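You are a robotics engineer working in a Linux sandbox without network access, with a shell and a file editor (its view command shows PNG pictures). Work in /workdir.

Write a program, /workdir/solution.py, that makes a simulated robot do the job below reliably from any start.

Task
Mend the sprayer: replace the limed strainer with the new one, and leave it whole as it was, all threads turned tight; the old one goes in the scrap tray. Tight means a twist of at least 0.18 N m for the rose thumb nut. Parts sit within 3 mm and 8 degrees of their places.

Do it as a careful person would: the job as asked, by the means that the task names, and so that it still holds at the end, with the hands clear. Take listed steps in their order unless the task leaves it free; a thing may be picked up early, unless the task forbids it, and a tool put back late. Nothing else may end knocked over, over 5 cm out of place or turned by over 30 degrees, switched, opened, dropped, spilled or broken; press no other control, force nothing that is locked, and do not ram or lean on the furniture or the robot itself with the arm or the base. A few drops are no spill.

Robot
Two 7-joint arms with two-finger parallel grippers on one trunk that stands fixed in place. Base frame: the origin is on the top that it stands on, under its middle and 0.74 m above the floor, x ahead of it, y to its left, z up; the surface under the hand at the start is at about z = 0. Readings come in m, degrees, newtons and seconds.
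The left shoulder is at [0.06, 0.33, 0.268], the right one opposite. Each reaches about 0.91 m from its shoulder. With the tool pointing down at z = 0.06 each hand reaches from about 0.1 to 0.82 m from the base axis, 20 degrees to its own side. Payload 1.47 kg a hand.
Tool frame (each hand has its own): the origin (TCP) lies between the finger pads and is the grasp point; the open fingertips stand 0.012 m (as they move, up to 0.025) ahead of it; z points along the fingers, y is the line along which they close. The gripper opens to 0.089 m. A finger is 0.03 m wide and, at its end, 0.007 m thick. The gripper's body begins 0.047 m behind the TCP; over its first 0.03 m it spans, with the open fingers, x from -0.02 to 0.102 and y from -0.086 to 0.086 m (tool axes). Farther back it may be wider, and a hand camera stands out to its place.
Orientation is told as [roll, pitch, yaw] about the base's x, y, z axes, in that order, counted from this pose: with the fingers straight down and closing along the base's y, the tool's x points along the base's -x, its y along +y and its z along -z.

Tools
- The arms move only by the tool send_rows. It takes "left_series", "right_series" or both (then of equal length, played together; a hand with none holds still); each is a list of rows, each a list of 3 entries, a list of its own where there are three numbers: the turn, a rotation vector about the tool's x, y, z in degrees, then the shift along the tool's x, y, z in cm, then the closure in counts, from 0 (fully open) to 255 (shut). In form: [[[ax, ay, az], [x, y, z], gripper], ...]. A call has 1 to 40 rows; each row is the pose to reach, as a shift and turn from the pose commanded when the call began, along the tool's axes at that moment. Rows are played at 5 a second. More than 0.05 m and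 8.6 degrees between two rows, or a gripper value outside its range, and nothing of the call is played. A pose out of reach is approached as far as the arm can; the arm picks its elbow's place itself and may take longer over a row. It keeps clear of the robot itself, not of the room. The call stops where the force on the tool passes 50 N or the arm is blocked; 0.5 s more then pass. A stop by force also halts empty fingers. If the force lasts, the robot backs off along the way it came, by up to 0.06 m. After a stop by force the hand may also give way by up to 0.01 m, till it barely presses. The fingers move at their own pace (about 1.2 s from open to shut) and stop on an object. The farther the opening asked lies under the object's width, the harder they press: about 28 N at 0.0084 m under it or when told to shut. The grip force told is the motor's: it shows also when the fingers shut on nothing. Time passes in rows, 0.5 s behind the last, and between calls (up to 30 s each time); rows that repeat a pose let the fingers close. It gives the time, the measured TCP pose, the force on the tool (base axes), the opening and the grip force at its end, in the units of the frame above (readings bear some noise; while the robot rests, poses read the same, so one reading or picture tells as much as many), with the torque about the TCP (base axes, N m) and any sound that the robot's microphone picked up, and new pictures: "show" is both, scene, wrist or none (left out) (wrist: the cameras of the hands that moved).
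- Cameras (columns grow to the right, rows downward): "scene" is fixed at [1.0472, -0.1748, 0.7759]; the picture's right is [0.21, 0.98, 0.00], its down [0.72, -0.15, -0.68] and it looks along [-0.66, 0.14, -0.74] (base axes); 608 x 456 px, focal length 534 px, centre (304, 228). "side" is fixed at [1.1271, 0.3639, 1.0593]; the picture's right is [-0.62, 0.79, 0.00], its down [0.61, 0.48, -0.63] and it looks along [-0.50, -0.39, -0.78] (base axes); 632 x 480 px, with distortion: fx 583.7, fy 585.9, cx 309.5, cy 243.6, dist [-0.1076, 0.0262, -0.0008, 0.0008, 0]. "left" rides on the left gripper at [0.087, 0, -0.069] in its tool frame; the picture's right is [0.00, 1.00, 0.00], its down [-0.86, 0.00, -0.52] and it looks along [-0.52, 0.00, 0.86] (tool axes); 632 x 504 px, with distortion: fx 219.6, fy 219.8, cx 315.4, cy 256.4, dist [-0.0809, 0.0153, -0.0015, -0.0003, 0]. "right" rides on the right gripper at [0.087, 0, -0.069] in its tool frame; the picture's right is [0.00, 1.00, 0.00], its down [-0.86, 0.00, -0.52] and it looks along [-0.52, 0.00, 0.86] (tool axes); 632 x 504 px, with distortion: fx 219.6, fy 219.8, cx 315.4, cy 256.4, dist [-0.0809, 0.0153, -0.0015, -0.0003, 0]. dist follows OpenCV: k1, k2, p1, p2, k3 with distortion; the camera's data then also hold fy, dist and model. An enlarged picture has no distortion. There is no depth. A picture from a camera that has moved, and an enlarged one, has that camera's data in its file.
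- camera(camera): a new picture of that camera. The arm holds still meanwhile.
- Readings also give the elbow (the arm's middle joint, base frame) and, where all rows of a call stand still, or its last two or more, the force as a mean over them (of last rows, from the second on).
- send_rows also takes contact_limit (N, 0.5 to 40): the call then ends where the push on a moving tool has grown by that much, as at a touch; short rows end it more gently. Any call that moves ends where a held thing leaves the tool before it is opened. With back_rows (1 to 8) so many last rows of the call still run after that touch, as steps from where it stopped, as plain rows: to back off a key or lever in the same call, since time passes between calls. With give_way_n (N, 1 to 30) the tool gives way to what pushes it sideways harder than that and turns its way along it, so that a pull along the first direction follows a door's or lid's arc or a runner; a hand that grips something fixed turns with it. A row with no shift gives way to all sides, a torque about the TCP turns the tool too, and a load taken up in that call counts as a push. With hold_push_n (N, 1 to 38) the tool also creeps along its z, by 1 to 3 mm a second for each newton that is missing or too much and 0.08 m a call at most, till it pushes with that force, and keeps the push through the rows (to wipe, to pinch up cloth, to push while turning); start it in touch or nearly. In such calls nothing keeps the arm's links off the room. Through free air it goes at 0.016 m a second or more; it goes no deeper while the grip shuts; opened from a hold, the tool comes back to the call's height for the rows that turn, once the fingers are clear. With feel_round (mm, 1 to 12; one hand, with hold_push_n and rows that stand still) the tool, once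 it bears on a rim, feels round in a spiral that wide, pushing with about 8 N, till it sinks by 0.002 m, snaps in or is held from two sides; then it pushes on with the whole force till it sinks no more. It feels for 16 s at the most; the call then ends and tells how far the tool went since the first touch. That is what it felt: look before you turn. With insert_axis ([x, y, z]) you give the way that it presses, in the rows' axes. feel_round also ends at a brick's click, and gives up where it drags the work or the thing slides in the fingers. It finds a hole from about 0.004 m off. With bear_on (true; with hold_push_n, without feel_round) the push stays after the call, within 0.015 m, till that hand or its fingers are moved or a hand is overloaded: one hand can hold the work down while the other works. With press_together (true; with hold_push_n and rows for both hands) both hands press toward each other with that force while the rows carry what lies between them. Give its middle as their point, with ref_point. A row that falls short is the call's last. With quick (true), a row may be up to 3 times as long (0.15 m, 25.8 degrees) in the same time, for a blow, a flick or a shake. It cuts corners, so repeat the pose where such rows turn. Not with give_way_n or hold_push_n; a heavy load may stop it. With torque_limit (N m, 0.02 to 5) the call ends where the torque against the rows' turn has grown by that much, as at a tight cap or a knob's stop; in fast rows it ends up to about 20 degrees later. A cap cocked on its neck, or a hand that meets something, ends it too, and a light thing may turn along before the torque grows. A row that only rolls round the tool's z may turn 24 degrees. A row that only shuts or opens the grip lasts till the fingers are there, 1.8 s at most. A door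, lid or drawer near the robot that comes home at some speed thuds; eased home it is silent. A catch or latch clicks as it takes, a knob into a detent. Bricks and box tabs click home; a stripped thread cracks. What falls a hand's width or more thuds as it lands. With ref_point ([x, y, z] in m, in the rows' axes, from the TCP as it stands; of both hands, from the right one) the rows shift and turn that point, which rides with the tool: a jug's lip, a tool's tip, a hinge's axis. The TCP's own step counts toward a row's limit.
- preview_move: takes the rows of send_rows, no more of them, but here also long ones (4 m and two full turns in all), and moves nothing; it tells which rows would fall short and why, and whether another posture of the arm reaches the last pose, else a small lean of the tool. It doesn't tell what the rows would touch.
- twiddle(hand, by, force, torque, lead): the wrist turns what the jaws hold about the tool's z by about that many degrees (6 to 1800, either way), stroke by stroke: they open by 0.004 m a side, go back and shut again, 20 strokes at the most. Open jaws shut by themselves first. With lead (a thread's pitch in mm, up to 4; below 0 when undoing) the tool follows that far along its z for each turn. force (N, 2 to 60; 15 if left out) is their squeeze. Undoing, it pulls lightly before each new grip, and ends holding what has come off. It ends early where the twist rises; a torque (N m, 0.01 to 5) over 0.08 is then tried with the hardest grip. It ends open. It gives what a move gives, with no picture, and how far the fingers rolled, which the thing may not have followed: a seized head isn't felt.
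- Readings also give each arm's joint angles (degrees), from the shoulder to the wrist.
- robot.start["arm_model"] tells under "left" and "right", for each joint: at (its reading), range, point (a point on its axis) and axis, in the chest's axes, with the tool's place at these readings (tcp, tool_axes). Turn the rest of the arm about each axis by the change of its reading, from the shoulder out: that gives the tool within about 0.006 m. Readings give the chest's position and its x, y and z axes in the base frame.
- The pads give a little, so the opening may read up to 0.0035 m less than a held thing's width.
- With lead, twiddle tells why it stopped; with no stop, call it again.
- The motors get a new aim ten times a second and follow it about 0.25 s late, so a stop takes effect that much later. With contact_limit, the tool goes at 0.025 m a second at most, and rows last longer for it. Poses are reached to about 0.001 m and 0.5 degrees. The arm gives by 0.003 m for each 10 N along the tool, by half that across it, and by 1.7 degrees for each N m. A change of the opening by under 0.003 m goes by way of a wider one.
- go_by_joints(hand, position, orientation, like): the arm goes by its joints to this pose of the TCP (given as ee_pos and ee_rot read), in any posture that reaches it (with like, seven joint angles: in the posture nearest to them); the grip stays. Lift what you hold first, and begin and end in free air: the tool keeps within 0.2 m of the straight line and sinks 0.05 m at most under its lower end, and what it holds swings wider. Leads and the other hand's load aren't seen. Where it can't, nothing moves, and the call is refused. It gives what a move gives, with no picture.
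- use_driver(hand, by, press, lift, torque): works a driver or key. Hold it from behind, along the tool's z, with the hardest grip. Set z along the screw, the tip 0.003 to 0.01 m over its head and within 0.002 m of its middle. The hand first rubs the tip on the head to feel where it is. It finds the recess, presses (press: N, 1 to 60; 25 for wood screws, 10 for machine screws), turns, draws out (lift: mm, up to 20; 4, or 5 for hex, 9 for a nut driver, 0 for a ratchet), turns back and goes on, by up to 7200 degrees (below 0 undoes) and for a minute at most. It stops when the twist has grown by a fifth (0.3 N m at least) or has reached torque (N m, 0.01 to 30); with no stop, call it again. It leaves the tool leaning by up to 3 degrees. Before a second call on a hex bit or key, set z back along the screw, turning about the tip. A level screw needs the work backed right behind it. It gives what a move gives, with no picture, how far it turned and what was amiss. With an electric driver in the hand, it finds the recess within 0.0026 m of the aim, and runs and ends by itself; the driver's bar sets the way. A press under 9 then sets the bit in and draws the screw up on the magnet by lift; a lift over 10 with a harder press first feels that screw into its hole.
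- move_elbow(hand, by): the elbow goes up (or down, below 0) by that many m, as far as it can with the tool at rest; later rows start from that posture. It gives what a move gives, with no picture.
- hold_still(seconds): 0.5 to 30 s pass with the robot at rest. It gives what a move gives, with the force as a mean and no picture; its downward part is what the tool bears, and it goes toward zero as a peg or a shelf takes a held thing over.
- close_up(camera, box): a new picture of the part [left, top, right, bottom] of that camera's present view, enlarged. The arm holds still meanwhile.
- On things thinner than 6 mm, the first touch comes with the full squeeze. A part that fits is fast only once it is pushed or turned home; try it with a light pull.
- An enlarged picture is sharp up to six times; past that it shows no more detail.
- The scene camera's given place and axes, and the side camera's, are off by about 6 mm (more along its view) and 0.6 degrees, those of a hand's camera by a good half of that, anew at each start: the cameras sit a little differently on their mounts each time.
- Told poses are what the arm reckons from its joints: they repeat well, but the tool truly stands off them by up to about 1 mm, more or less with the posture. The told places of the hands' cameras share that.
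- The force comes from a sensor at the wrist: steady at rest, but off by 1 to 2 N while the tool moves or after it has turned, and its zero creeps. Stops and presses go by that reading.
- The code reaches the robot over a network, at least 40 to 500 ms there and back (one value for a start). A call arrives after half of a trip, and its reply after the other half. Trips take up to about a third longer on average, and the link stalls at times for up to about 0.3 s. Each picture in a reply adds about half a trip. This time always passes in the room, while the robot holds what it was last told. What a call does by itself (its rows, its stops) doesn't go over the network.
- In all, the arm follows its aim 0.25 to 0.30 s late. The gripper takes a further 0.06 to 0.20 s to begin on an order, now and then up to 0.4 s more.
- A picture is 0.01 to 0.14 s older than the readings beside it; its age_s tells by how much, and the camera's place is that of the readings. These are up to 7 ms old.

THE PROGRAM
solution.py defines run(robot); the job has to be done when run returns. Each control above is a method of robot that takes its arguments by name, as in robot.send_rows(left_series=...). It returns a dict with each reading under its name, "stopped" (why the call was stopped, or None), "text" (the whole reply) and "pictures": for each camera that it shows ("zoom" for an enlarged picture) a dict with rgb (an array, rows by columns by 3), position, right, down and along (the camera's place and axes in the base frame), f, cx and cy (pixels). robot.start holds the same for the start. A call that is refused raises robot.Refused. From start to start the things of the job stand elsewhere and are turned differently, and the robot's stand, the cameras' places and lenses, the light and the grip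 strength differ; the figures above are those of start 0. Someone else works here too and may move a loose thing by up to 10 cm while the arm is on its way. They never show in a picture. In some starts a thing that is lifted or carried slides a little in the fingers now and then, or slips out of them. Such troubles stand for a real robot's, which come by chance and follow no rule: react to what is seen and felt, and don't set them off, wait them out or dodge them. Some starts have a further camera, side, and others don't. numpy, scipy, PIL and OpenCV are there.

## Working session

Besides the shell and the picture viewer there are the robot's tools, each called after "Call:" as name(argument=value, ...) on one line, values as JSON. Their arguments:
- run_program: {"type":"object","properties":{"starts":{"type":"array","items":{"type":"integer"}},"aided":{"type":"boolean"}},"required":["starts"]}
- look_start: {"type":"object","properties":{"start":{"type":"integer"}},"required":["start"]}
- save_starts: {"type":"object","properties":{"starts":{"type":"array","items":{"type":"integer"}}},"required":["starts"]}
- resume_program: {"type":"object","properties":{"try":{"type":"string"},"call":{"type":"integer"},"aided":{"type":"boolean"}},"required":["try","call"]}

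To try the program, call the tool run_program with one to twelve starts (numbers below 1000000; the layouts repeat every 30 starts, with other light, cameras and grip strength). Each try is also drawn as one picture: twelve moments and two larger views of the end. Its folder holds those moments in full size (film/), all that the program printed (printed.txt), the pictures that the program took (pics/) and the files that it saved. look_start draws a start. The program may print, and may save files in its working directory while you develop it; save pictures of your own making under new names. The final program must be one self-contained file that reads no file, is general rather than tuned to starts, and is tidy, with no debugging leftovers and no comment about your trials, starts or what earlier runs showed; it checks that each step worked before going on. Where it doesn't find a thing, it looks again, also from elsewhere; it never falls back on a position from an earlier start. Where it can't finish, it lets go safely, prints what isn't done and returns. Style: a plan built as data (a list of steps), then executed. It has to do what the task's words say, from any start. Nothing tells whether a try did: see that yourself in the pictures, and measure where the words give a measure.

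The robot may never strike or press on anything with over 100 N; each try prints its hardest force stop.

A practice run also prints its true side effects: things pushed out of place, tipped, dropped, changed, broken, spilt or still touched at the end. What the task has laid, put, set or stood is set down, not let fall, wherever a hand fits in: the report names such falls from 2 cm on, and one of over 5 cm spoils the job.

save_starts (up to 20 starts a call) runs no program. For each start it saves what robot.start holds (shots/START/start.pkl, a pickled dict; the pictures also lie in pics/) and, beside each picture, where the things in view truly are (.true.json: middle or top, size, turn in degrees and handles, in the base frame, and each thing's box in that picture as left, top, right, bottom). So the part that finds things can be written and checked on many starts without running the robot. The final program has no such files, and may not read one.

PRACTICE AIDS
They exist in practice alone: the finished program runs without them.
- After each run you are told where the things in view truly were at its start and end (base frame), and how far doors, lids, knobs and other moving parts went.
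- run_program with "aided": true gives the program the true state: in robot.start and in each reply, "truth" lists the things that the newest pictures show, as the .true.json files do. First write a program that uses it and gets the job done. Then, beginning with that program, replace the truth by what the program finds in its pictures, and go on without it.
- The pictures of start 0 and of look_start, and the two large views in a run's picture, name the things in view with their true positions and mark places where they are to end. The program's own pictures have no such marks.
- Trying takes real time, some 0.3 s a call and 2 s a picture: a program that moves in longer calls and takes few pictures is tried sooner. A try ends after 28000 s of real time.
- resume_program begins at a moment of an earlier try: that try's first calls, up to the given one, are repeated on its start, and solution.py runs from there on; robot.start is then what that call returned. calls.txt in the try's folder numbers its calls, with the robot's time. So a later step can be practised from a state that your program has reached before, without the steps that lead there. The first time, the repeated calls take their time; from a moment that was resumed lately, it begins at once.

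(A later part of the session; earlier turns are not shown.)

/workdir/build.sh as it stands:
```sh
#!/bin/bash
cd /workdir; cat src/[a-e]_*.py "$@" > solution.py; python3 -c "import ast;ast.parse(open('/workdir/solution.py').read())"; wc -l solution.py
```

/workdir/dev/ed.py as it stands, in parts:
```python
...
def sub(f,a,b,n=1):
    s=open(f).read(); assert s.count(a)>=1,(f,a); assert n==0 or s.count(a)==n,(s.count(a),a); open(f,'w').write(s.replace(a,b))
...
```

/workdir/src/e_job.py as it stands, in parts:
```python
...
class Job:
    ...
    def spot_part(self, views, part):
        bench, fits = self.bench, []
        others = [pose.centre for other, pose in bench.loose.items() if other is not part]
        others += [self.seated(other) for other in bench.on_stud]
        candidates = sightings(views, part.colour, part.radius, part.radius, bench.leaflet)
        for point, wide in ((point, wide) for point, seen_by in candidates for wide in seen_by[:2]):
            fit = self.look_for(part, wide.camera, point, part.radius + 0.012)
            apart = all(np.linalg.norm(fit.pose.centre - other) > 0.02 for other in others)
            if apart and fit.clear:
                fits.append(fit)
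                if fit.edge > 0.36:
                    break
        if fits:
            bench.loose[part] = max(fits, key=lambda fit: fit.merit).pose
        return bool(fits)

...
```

View /workdir/runs/018_start33/film.png

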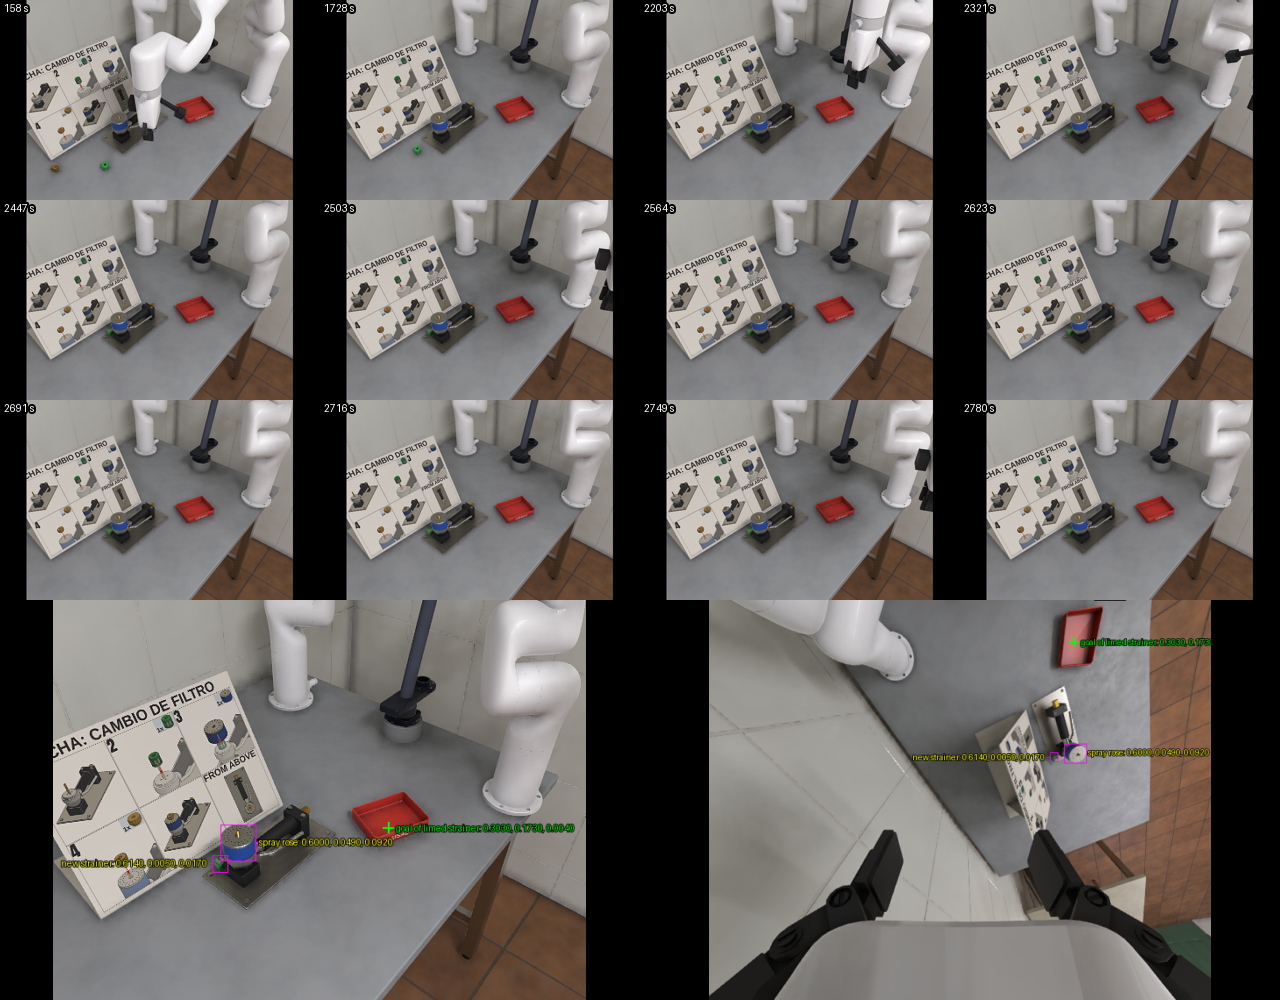

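```bash
cd /workdir && ./lg 018_start33 0 45; echo ......; ./lg 018_start33 610 680
```

```text
[1 0] TRUTH {new strainer: ([.699 .033 .011] 0 161.0) spray rose: ([.6 .049 .092] 0 91.0) rose thumb nut: ([.576 .202 .008] 0 180.0) leaflet: ([.609 -.143 .133] 0 175.0) scrap tray: ([.303 .173 .014] 
[5 661.8] r hold [.3494 -.2523 .5996] [-.1 -.1 -30.2] F [.1 -.6 .1] Mz .0 w .0888 .0
[9 661.8] fit_resting scene thumb nut -> Fit([.5818 .2088 .0336] [.02 0. 1. ] e=.53 c=.88) 1.9s
[11 668.6] l 8 [.5676 .1894 .1412] [.1 24.8 -103.2] F [.0 .7 .8] Mz .0 w .0568 .1
[12 670.0] l hold [.5671 .189 .1405] [.0 25.1 -103.3] F [-.1 .2 .0] Mz -.02 w .0568 .1
[13 670.0] fit_resting left thumb nut -> Fit([.5756 .2027 .0104] [0. 0. 1.] e=.53 c=.87) .1s
[15 672.9] l 4 [.5756 .2021 .0788] [-.1 .1 -103.9] F [-.1 .2 .0] Mz .0 w .0428 .0
[15 672.9] hover_for thumb nut -> (.0059 76.1374 0 .043 ) .0s
[16 674.3] l hold [.5755 .202 .0788] [.0 .0 -103.9] F [-.2 .1 .1] Mz .0 w .0428 .1
[17 674.3] fit_resting left thumb nut -> Fit([.5756 .2022 .0104] [0. 0. 1.] e=.53 c=.85) .1s
[18 675.9] l 1 [.5755 .202 .0788] [.0 .0 -103.9] F [.0 .0 .3] Mz .0 w .0428 .0
[19 679.1] l 12 contact=4 [.5764 .2021 .0276] [-.1 .0 -103.9] F [-.2 -.2 .0] Mz -.01 w .0428 .1
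[20 680.8] l 1 [.5765 .2021 .0279] [.0 .0 -103.9] F [.1 -.3 .0] Mz -.01 w .0248 23.6
[20 680.8] TRUTH {rose thumb nut: ([.577 .202 .008] 0 -179.0)}
[21 683.0] l 7 contact=10 [.5761 .202 .0581] [-.1 .0 -103.9] F [.0 .3 -.4] Mz .0 w .0248 23.3
[21 683.0] TRUTH {rose thumb nut: ([.576 .202 .038] 0 -179.0)}
[22 684.5] l hold [.5761 .202 .0581] [-.1 .0 -103.9] F [.0 .4 -1.0] Mz .0 w .0248 23.2
[23 684.5] fit_held left thumb nut -> Fit([.5762 .2007 .0388] [.01 .02 1. ] e=.47 c=.82) .3s
[23 684.5] inspect_load -> True ([-.0012 .0004 .0193] [ .016 0. -.9999]) .3s
[25 689.0] l 13 [.5997 .0505 .1704] [.2 .9 -117.4] F [-.2 .5 -.4] Mz -.01 w .0248 23.4
[25 689.0] TRUTH {rose thumb nut: ([.6 .051 .151] 1 167.0)}
[26 690.5] l 3 [.6328 .0703 .1703] [.3 .8 -117.4] F [-.1 .4 -.7] Mz .01 w .0248 22.9
[26 690.5] TRUTH {rose thumb nut: ([.633 .07 .15] 1 167.0)}
[27 691.7] l 1 [.6329 .0706 .1704] [.3 .9 -117.8] F [-.2 .3 -.2] Mz .0 w .0312 .0 heard: thud
[27 691.7] TRUTH {rose thumb nut: ([.967 .23 .027] 52 81.0)}
[28 693.1] l hold [.6329 .0706 .1703] [.3 .9 -117.8] F [-.1 .3 -.1] Mz .01 w .0312 .0 heard: thud thud
[28 693.1] TRUTH {rose thumb nut: ([.754 .617 -.681] 54 -11.0)}
[29 693.1] TRUTH {rose thumb nut: ([.793 .75 -.725] 146 -88.0)}
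[30 693.1] TRUTH {rose thumb nut: ([.897 .952 -.727] 90 66.0)}
[31 693.1] TRUTH {rose thumb nut: ([.97 1.114 -.727] 90 -114.0)}
[32 693.1] TRUTH {rose thumb nut: ([1.036 1.26 -.727] 90 -114.0)}
[33 693.1] TRUTH {rose thumb nut: ([1.106 1.419 -.727] 90 -114.0)}
[33 693.1] fit_resting side thumb nut -> Fit([.4348 .0199 .0185] [-.61 .79 -0. ] e=.16 c=.74) 2.1s
[34 693.1] TRUTH {rose thumb nut: ([1.353 1.989 -.727] 90 67.0)}
[34 693.1] fit_resting scene thumb nut -> Fit([.4281 .0486 .0668] [-.78 -.01 .63] e=.24 c=.60) 2.2s
[35 693.1] TRUTH {rose thumb nut: ([1.486 2.303 -.727] 90 -113.0)}
[35 693.1] fit_resting left thumb nut -> Fit([.3776 .0361 .0125] [ .99 -.16 -0. ] e=.14 c=.22) 1.6s
[36 693.1] TRUTH {rose thumb nut: ([1.51 2.361 -.727] 90 67.0) limed strainer: ([.6 .05 .092] 0 90.0)}
[36 693.1] fit_resting left thumb nut -> Fit([ .539 -.0312 .0125] [-.8 .6 -0. ] e=.26 c=.57) 1.9s
[36 693.1] fit_resting left thumb nut -> Fit([.5968 .0528 .1205] [ .75 -.66 -0. ] e=.31 c=.22) 1.7s
[36 693.1] fit_resting left thumb nut -> Fit([.5798 .0354 .0935] [-.74 .67 -0. ] e=.34 c=.10) 1.7s
[38 710.4] l 4 [.5563 -.0228 .1708] [-.1 .0 -117.6] F [-.1 .4 -.4] Mz .0 w .0308 .1
[39 711.8] l hold [.5559 -.0235 .1713] [-.1 -.1 -117.7] F [.2 .2 -.4] Mz -.01 w .0312 .0
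[40 711.8] fit_resting left thumb nut -> Fit([.602 .0383 .0935] [-.97 -.23 -0. ] e=.15 c=.30) 1.2s
[40 711.8] fit_resting left thumb nut -> Fit([.5991 .0488 .1136] [ 0. 0. -1.] e=.21 c=.04) 1.1s
[40 711.8] fit_resting left thumb nut -> Fit([ .6054 .0445 -.0663] [ .1 -.19 -.98] e=.29 c=.69) 2.2s
[42 720.9] l 14 [.5967 .0526 .1885] [-.1 .2 138.7] F [.0 .2 -.2] Mz .01 w .042 .1
[42 720.9] hover_for thumb nut -> (6.1003 -41.3381 0 .043 ) .0s
[43 722.3] l hold [.5967 .0526 .1885] [-.1 .2 138.9] F [.0 .4 -.1] Mz .01 w .042 .0
[44 722.3] fit_resting left thumb nut -> Fit([.5853 .0571 .0935] [ .45 .89 -0. ] e=.16 c=.43) 1.5s
[44 722.3] fit_resting left thumb nut -> Fit([.6161 .048 .1328] [ .67 -.61 -.43] e=.24 c=.30) 1.3s
[44 722.3] fit_resting left thumb nut -> Fit([.5533 .09 .0185] [-.65 -.76 -0. ] e=.28 c=.57) 1.5s
[44 722.3] ### Setback while trying to recover: the hand cannot get at the thumb nut.
......
[610 2071.3] l 1 [.2893 .658 .3303] [.1 .0 -34.8] F [-.4 -.3 -.4] Mz -.04 w .056 .1
[611 2072.7] l hold [.2893 .658 .3302] [.1 .0 -34.8] F [-.4 -.2 -.3] Mz -.04 w .056 .0
[615 2072.7] fit_resting scene new strainer -> Fit([.7021 .0401 .031 ] [0. .01 1. ] e=.52 c=.84) 2.1s
[617 2084.4] l 32 [.6946 .004 .1407] [.1 25.2 -136.7] F [-.2 .0 .6] Mz -.04 w .056 .0
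[618 2085.7] l move hand=left by=.3 [.6943 .0032 .1406] [.1 25.1 -136.8] F [-.4 .1 .1] Mz -.06 w .056 .1 left hand out of reach approached as far as the arm can: row 1
[619 2087.1] l hold [.6942 .0033 .1402] [.1 25.1 -136.8] F [-.5 -.1 .2] Mz -.06 w .056 .1
[620 2087.1] fit_resting left new strainer -> Fit([.699 .0332 .011 ] [0. 0. 1.] e=.47 c=.96) .1s
[622 2090.1] l 5 [.6983 .0331 .0784] [-.3 -.1 -144.8] F [-.3 .0 -.1] Mz -.02 w .0412 .1
[623 2091.6] l move hand=left by=.3 [.699 .0329 .0786] [-.1 -.1 -144.8] F [-.3 -.2 .1] Mz -.02 w .0412 .1 left hand out of reach approached as far as the arm can: row 1
[623 2091.6] hover_for new strainer -> (.1821 35.0843 0 .0417 ) .0s
[624 2093.1] l hold [.699 .033 .0785] [-.1 -.1 -144.8] F [-.5 -.3 .1] Mz -.02 w .0412 .1
[625 2093.1] fit_resting left new strainer -> Fit([.6989 .033 .011 ] [0. 0. 1.] e=.54 c=.90) .1s
[626 2094.7] l 1 [.699 .0329 .0785] [-.1 -.1 -144.8] F [-.6 .0 -.1] Mz -.02 w .0412 .0
[627 2097.9] l 12 contact=4 [.6987 .0335 .0283] [-.2 -.1 -144.8] F [.5 -.3 .2] Mz -.01 w .0412 .0
[628 2100.0] l 1 [.6988 .0323 .0291] [-.1 -.1 -144.8] F [.2 -.1 .1] Mz -.01 w .0236 24.4
[628 2100.0] TRUTH {new strainer: ([.699 .033 .011] 0 162.0)}
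[629 2102.2] l 7 contact=10 [.699 .0329 .0593] [-.1 -.1 -144.8] F [-.1 .2 -.1] Mz .0 w .0236 24.0
[629 2102.2] TRUTH {new strainer: ([.699 .033 .041] 0 162.0)}
[630 2103.7] l hold [.6989 .033 .059] [-.1 -.1 -144.8] F [.0 .1 -.3] Mz .0 w .0236 25.4
[631 2103.7] fit_held left new strainer -> Fit([.6984 .0323 .0393] [ 0. -0. 1.] e=.51 c=.89) .3s
[631 2103.7] inspect_load -> True ([-.0008 .0003 .0197] [-.0017 0. -1. ]) .3s
[633 2107.8] l 11 [.6002 .0504 .1712] [-.1 -.1 -147.5] F [.0 .1 .2] Mz .0 w .0236 24.7
[633 2107.8] TRUTH {new strainer: ([.6 .051 .153] 0 159.0)}
[634 2109.4] l move hand=left by=.3 [.6002 .0512 .172] [-.1 -.1 -147.5] F [.2 .0 .3] Mz .0 w .0236 24.2 left hand out of reach approached as far as the arm can: row 1
[634 2109.4] TRUTH {new strainer: ([.6 .051 .154] 0 159.0)}
[635 2111.1] l 4 [.6204 -.0127 .1719] [.1 -.1 -147.5] F [.0 .3 .1] Mz .0 w .0236 24.6
[635 2111.1] TRUTH {new strainer: ([.621 -.013 .154] 0 159.0)}
[636 2112.3] l 1 [.6203 -.0126 .1718] [.2 -.1 -147.5] F [-.1 .0 .0] Mz .0 w .0288 .0 heard: thud
[636 2112.3] TRUTH {new strainer: ([.62 .008 .02] 98 177.0)}
[637 2113.7] l hold [.6203 -.0126 .1718] [.2 -.1 -147.5] F [-.1 .1 .0] Mz .0 w .0288 .0
[637 2113.7] TRUTH {new strainer: ([.614 .005 .017] 90 179.0)}
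[642 2113.7] fit_resting scene new strainer -> Fit([ .6082 -.0038 .0179] [ 0. 1. -0.] e=.27 c=.72) 3.1s
[643 2113.7] fit_resting left new strainer -> Fit([.6149 .0046 .0179] [ .02 1. -0. ] e=.25 c=.74) 2.1s
[645 2124.8] l 8 [.5715 .0175 .3299] [.1 .2 -91.5] F [.3 .1 -.4] Mz .0 w .0288 .0
[646 2126.2] l hold [.5719 .0175 .3301] [.1 .2 -91.6] F [-.1 .0 .0] Mz .0 w .0288 .0
[650 2126.2] fit_resting scene new strainer -> Fit([ .6082 -.0038 .0179] [ 0. 1. -0.] e=.28 c=.72) 3.4s
[652 2136.0] l 16 [.5718 .0176 .3299] [-.1 .0 148.5] F [.1 -.1 .4] Mz .0 w .0288 .0
[653 2137.1] l move hand=left by=.3 [.5717 .0175 .3299] [-.1 .0 148.6] F [.2 .0 .4] Mz .01 w .0288 .0 left hand out of reach approached as far as the arm can: row 1
[654 2138.6] l hold [.5717 .0175 .3299] [-.1 .0 148.6] F [.2 -.1 .3] Mz .0 w .0288 .0
[658 2138.6] fit_resting scene new strainer -> Fit([ .6082 -.0038 .0179] [ 0. 1. -0.] e=.28 c=.72) 3.2s
[659 2138.6] fit_resting left new strainer -> Fit([ .6129 .007 -.0076] [-.95 -.01 .3 ] e=.27 c=.84) 1.6s
[661 2150.3] l 16 [.5719 .0171 .3306] [-.3 .1 28.3] F [.0 -.1 -.8] Mz -.01 w .0288 .1
[662 2151.6] l move hand=left by=.3 [.5724 .0172 .3298] [-.2 .1 28.5] F [-.1 .0 -.4] Mz -.01 w .0288 .0 left hand out of reach approached as far as the arm can: row 1
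[663 2153.1] l hold [.5722 .017 .33] [-.2 .0 28.5] F [.1 -.3 -.3] Mz -.01 w .0288 .1
[667 2153.1] fit_resting scene new strainer -> Fit([ .6082 -.0038 .0179] [ 0. 1. -0.] e=.27 c=.72) 2.6s
[668 2153.1] fit_resting left new strainer -> Fit([.6117 .0037 .0178] [-1. -.05 -0. ] e=.19 c=.66) 2.5s
[670 2163.8] l 10 [.2889 .0021 .3304] [.2 -.1 35.0] F [-.1 -.2 -.1] Mz -.02 w .0288 .1
[671 2164.9] l move hand=left by=.3 [.2894 .0019 .3305] [.3 .0 35.0] F [.0 .1 -.5] Mz -.01 w .0288 .0 left hand out of reach approached as far as the arm can: row 1
[672 2166.3] l hold [.2894 .002 .3305] [.3 .0 35.0] F [.1 -.1 -.5] Mz -.01 w .0288 .0
[676 2166.3] fit_resting scene new strainer -> Fit([ .6082 -.0038 .0179] [ 0. 1. -0.] e=.27 c=.72) 2.7s
[678 2176.8] l 23 [.2897 .0024 .33] [.0 -.1 -144.9] F [.0 .1 .1] Mz -.01 w .0288 .0
[679 2178.2] l move hand=left by=.3 [.2898 .0025 .3302] [.1 -.1 -145.0] F [-.2 .2 .1] Mz -.01 w .0288 .1 left hand out of reach approached as far as the arm can: row 1
[680 2179.7] l hold [.2897 .0025 .3303] [.1 -.1 -145.1] F [.1 .3 .0] Mz -.01 w .0288 .1
```

```bash
cd /workdir && cat dev/ed.py && python3 - <<'E'
exec(open('dev/ed.py').read())
sub(J,"""            if apart and fit.clear:
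""","""            if apart and (fit.clear or (self.setbacks and fit.good and fit.colour > 0.65)):
""")
E
./build.sh dev/dbg.py
```

```text
H,V,B,A,J=[f'/workdir/src/{n}.py' for n in ('a_head','b_vision','c_bench','d_arm','e_job')]
def sub(f,a,b,n=1):
    s=open(f).read(); assert s.count(a)>=1,(f,a); assert n==0 or s.count(a)==n,(s.count(a),a); open(f,'w').write(s.replace(a,b))
def cut(f,a,z,b):
    """replace from a up to (not including) z"""
    s=open(f).read(); i=s.index(a); j=s.index(z,i+1) if z else len(s); open(f,'w').write(s[:i]+b+s[j:])
1981 solution.py
```

Call:
run_program(starts=[36,37,38,39,40,41], aided=true)

```text
start 36: the program ran to its end; ended at 616 s after 431 calls; force stops 0; side effects: none; picture: runs/019_start36/film.png
truly, at the start (base frame, m): new strainer middle [0.214, -0.248, 0.011], turned 89.0 degrees; spray rose middle [0.1, -0.15, 0.092], turned 0.0 degrees; rose thumb nut middle [0.1, -0.15, 0.116], turned 0.0 degrees; gun scrap top [0.189, 0.155, 0.004], turned 118.0 degrees
truly, at the end (base frame, m): new strainer middle [0.1, -0.15, 0.092], turned 139.0 degrees; spray rose middle [0.1, -0.15, 0.092], turned 15.0 degrees; rose thumb nut middle [0.1, -0.15, 0.122], turned -131.0 degrees; limed strainer middle [0.193, 0.158, 0.015], turned -2.0 degrees; gun scrap top [0.189, 0.155, 0.004], turned 118.0 degrees; leaflet middle [-0.217, -0.072, 0.133], turned 74.0 degrees; scrap tray middle [0.189, 0.155, 0.014], turned 118.0 degrees
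Setback while trying to run the thumb nut down its thread: the thumb nut does not run down its thread.
Setback while trying to run the thumb nut down its thread: the thumb nut does not run down its thread.
Setback while trying to run the thumb nut down its thread: the thumb nut does not run down its thread.
Setback while trying to run the thumb nut down its thread: the thumb nut does not run down its thread.
Setback while trying to run the thumb nut down its thread: the thumb nut does not run down its thread.
Setback while trying to run the thumb nut down its thread: the thumb nut does not run down its thread.
Setback while trying to run the thumb nut down its thread: the thumb nut does not run down its thread.
Setback while trying to run the thumb nut down its thread: the thumb nut does not run down its thread.
Not done: run the thumb nut down its thread; turn the thumb nut tight.
cpu 23

start 37: the program ran to its end; ended at 520 s after 262 calls; force stops 0; side effects: none; picture: runs/019_start37/film.png
truly, at the start (base frame, m): new strainer middle [0.69, 0.082, 0.011], turned 128.0 degrees; spray rose middle [0.6, 0.05, 0.092], turned 90.0 degrees; rose thumb nut middle [0.6, 0.05, 0.116], turned 90.0 degrees; gun scrap top [0.274, 0.137, 0.004], turned 177.0 degrees; scrap tray middle [0.274, 0.137, 0.014], turned 177.0 degrees; leaflet middle [0.645, -0.181, 0.133], turned 175.0 degrees
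truly, at the end (base frame, m): new strainer middle [0.599, 0.05, 0.092], turned 122.0 degrees; spray rose middle [0.6, 0.05, 0.092], turned 91.0 degrees; rose thumb nut middle [0.6, 0.05, 0.116], turned -19.0 degrees; limed strainer middle [0.274, 0.139, 0.015], turned 76.0 degrees; gun scrap top [0.274, 0.137, 0.004], turned 177.0 degrees; leaflet middle [0.645, -0.181, 0.133], turned 175.0 degrees; scrap tray middle [0.274, 0.137, 0.014], turned 177.0 degrees
The thumb nut is down on the rose, turned to 0.28 N m.
cpu 18

start 38: the program ran to its end; ended at 422 s after 262 calls; force stops 0; side effects: none; picture: runs/019_start38/film.png
truly, at the start (base frame, m): new strainer middle [0.259, -0.038, 0.011], turned 50.0 degrees; spray rose middle [0.177, -0.106, 0.092], turned -135.0 degrees; rose thumb nut middle [0.177, -0.106, 0.116], turned -135.0 degrees; gun scrap top [0.341, -0.348, 0.004], turned -57.0 degrees; leaflet middle [0.431, 0.018, 0.133], turned -53.0 degrees; scrap tray middle [0.341, -0.348, 0.014], turned -57.0 degrees
truly, at the end (base frame, m): new strainer middle [0.177, -0.105, 0.092], turned 59.0 degrees; spray rose middle [0.177, -0.105, 0.092], turned -142.0 degrees; rose thumb nut middle [0.177, -0.106, 0.116], turned 44.0 degrees; limed strainer middle [0.348, -0.348, 0.015], turned 144.0 degrees; gun scrap top [0.341, -0.348, 0.004], turned -57.0 degrees; leaflet middle [0.431, 0.018, 0.133], turned -53.0 degrees; scrap tray middle [0.341, -0.348, 0.014], turned -57.0 degrees
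The thumb nut is down on the rose, turned to 0.32 N m.
cpu 18

start 39: the program ran to its end; ended at 498 s after 278 calls; force stops 0; side effects: none; picture: runs/019_start39/film.png
truly, at the start (base frame, m): new strainer middle [0.076, -0.089, 0.011], turned -94.0 degrees; spray rose middle [0.25, -0.15, 0.092], turned -180.0 degrees; rose thumb nut middle [0.25, -0.15, 0.116], turned -180.0 degrees; gun scrap top [0.248, -0.446, 0.004], turned -120.0 degrees; leaflet middle [0.544, -0.298, 0.133], turned -69.0 degrees; scrap tray middle [0.248, -0.446, 0.014], turned -120.0 degrees
truly, at the end (base frame, m): new strainer middle [0.251, -0.149, 0.092], turned -137.0 degrees; spray rose middle [0.251, -0.15, 0.092], turned 180.0 degrees; rose thumb nut middle [0.25, -0.15, 0.116], turned 68.0 degrees; limed strainer middle [0.254, -0.449, 0.015], turned -15.0 degrees; gun scrap top [0.248, -0.446, 0.004], turned -120.0 degrees; leaflet middle [0.544, -0.298, 0.133], turned -69.0 degrees; scrap tray middle [0.248, -0.446, 0.014], turned -120.0 degrees
The thumb nut is down on the rose, turned to 0.29 N m.
cpu 22

start 40: the simulator could not run this start; take another

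start 41: the program ran to its end; ended at 446 s after 276 calls; force stops 0; side effects: none; picture: runs/019_start41/film.png
truly, at the start (base frame, m): new strainer middle [0.706, 0.039, 0.011], turned -180.0 degrees; spray rose middle [0.6, 0.05, 0.092], turned 90.0 degrees; rose thumb nut middle [0.6, 0.05, 0.116], turned 90.0 degrees; gun scrap top [0.25, -0.049, 0.004], turned 150.0 degrees; scrap tray middle [0.25, -0.049, 0.014], turned 150.0 degrees; leaflet middle [0.636, -0.143, 0.133], turned 169.0 degrees
truly, at the end (base frame, m): new strainer middle [0.6, 0.051, 0.092], turned 178.0 degrees; spray rose middle [0.6, 0.051, 0.092], turned 90.0 degrees; rose thumb nut middle [0.6, 0.05, 0.116], turned -25.0 degrees; limed strainer middle [0.249, -0.043, 0.015], turned 55.0 degrees; gun scrap top [0.25, -0.049, 0.004], turned 150.0 degrees; leaflet middle [0.636, -0.143, 0.133], turned 169.0 degrees
The thumb nut is down on the rose, turned to 0.34 N m.
cpu 17
```

```bash
cd /workdir && grep -n '###' runs/019_start36/log.txt | head -20; head -4 runs/019_start36/state.txt | cut -c1-700
```

```text
10:[2 0] ### Done: find the things on the bench.
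16:[11 18.1] ### Done: bring a hand over the sprayer.
38:[32 42.3] ### Done: measure the sprayer.
118:[92 156.7] ### Done: undo the thumb nut and lay it aside.
151:[119 189.9] ### Done: lift the rose off and lay it aside.
185:[143 222.4] ### Done: put the limed strainer in the scrap tray.
216:[166 256.7] ### Done: put the new strainer on the stud.
249:[189 288.9] ### Done: put the rose back.
286:[215 324.0] ### Done: put the thumb nut back.
314:[238 354.4] ### Setback while trying to run the thumb nut down its thread: the thumb nut does not run down its thread.
342:[261 385.5] ### Setback while trying to run the thumb nut down its thread: the thumb nut does not run down its thread.
382:[294 431.1] ### Setback while trying to run the thumb nut down its thread: the thumb nut does not run down its thread.
410:[317 462.8] ### Setback while trying to run the thumb nut down its thread: the thumb nut does not run down its thread.
438:[339 493.4] ### Setback while trying to run the thumb nut down its thread: the thumb nut does not run down its thread.
478:[372 537.2] ### Setback while trying to run the thumb nut down its thread: the thumb nut does not run down its thread.
506:[395 568.9] ### Setback while trying to run the thumb nut down its thread: the thumb nut does not run down its thread.
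546:[428 613.1] ### Setback while trying to run the thumb nut down its thread: the thumb nut does not run down its thread.
549:[431 616.4] ### Not done: run the thumb nut down its thread; turn the thumb nut tight.
550:[431 616.4] ### cpu 23
{'n': 2, 'what': 'find the things on the bench', 'side': 'right', 'stud': [0.09960000000000041, -0.14979999999999932, 0.0], 'handle': 92.0, 'leaflet': [-0.1273999999999996, -0.09579999999999932, 73.25], 'tray': [0.19350000000000045, 0.1572500000000009, 118.0], 'on': ['limed strainer', 'rose', 'thumb nut'], 'loose': {'new strainer': [[0.21467594387958652, -0.2504173244980958, 0.019852899284053406], [-0.003291252969280937, 0.0030769674836266616, 0.9999898499109863]]}, 'mount': [0.0, 0.0, 0.0, 0.0, 0.0, 0.0], 'rolls': [-135.0, 135.0], 'opening': 0.0897, 'gains': {'scene': [1.013888955116272, 1.0, 0.9866666197776794], 'right': [1.0392156839370728, 1.0064102411270142, 0.9589040875434875], 'left':
{'n': 11, 'what': 'bring a hand over the sprayer', 'side': 'right', 'stud': [0.09960000000000041, -0.14979999999999932, 0.0], 'handle': 92.0, 'leaflet': [-0.1273999999999996, -0.09579999999999932, 73.25], 'tray': [0.19350000000000045, 0.1572500000000009, 118.0], 'on': ['limed strainer', 'rose', 'thumb nut'], 'loose': {'new strainer': [[0.21467594387958652, -0.2504173244980958, 0.019852899284053406], [-0.003291252969280937, 0.0030769674836266616, 0.9999898499109863]]}, 'mount': [0.0, 0.0, 0.0, 0.0, 0.0, 0.0], 'rolls': [-135, 135], 'opening': 0.075, 'gains': {'scene': [1.013888955116272, 1.0, 0.9866666197776794], 'right': [1.0392156839370728, 1.0064102411270142, 0.9589040875434875], 'left': [1
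{'n': 32, 'what': 'measure the sprayer', 'side': 'right', 'stud': [0.10050497531810064, -0.14983472671969553, 0.0], 'handle': 90.0, 'leaflet': [-0.1273999999999996, -0.09579999999999932, 73.25], 'tray': [0.19350000000000045, 0.1572500000000009, 118.0], 'on': ['limed strainer', 'rose', 'thumb nut'], 'loose': {'new strainer': [[0.21467594387958652, -0.2504173244980958, 0.019852899284053406], [-0.003291252969280937, 0.0030769674836266616, 0.9999898499109863]]}, 'mount': [-0.0014146686019664255, 0.00038106085649203085, 0.007095681757910655, 0.5106437443477869, -0.00026481524048230356, 0.021849448292414097], 'rolls': [-135, 135], 'opening': 0.075, 'gains': {'scene': [1.013888955116272, 1.0, 0.986
{'n': 92, 'what': 'undo the thumb nut and lay it aside', 'side': 'right', 'stud': [0.10050497531810064, -0.14983472671969553, 0.0], 'handle': 90.0, 'leaflet': [-0.1273999999999996, -0.09579999999999932, 73.25], 'tray': [0.19300000000000045, 0.15725000000000086, 118.0], 'on': ['limed strainer', 'rose'], 'loose': {'new strainer': [[0.21467594387958652, -0.2504173244980958, 0.019852899284053406], [-0.003291252969280937, 0.0030769674836266616, 0.9999898499109863]], 'thumb nut': [[0.2592697999415636, -0.14944926697252778, 0.010399999999999993], [0.0, 0.0, 1.0]]}, 'mount': [-0.0014146686019664255, 0.00038106085649203085, 0.007095681757910655, 0.5106437443477869, -0.00026481524048230356, 0.02184944
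```

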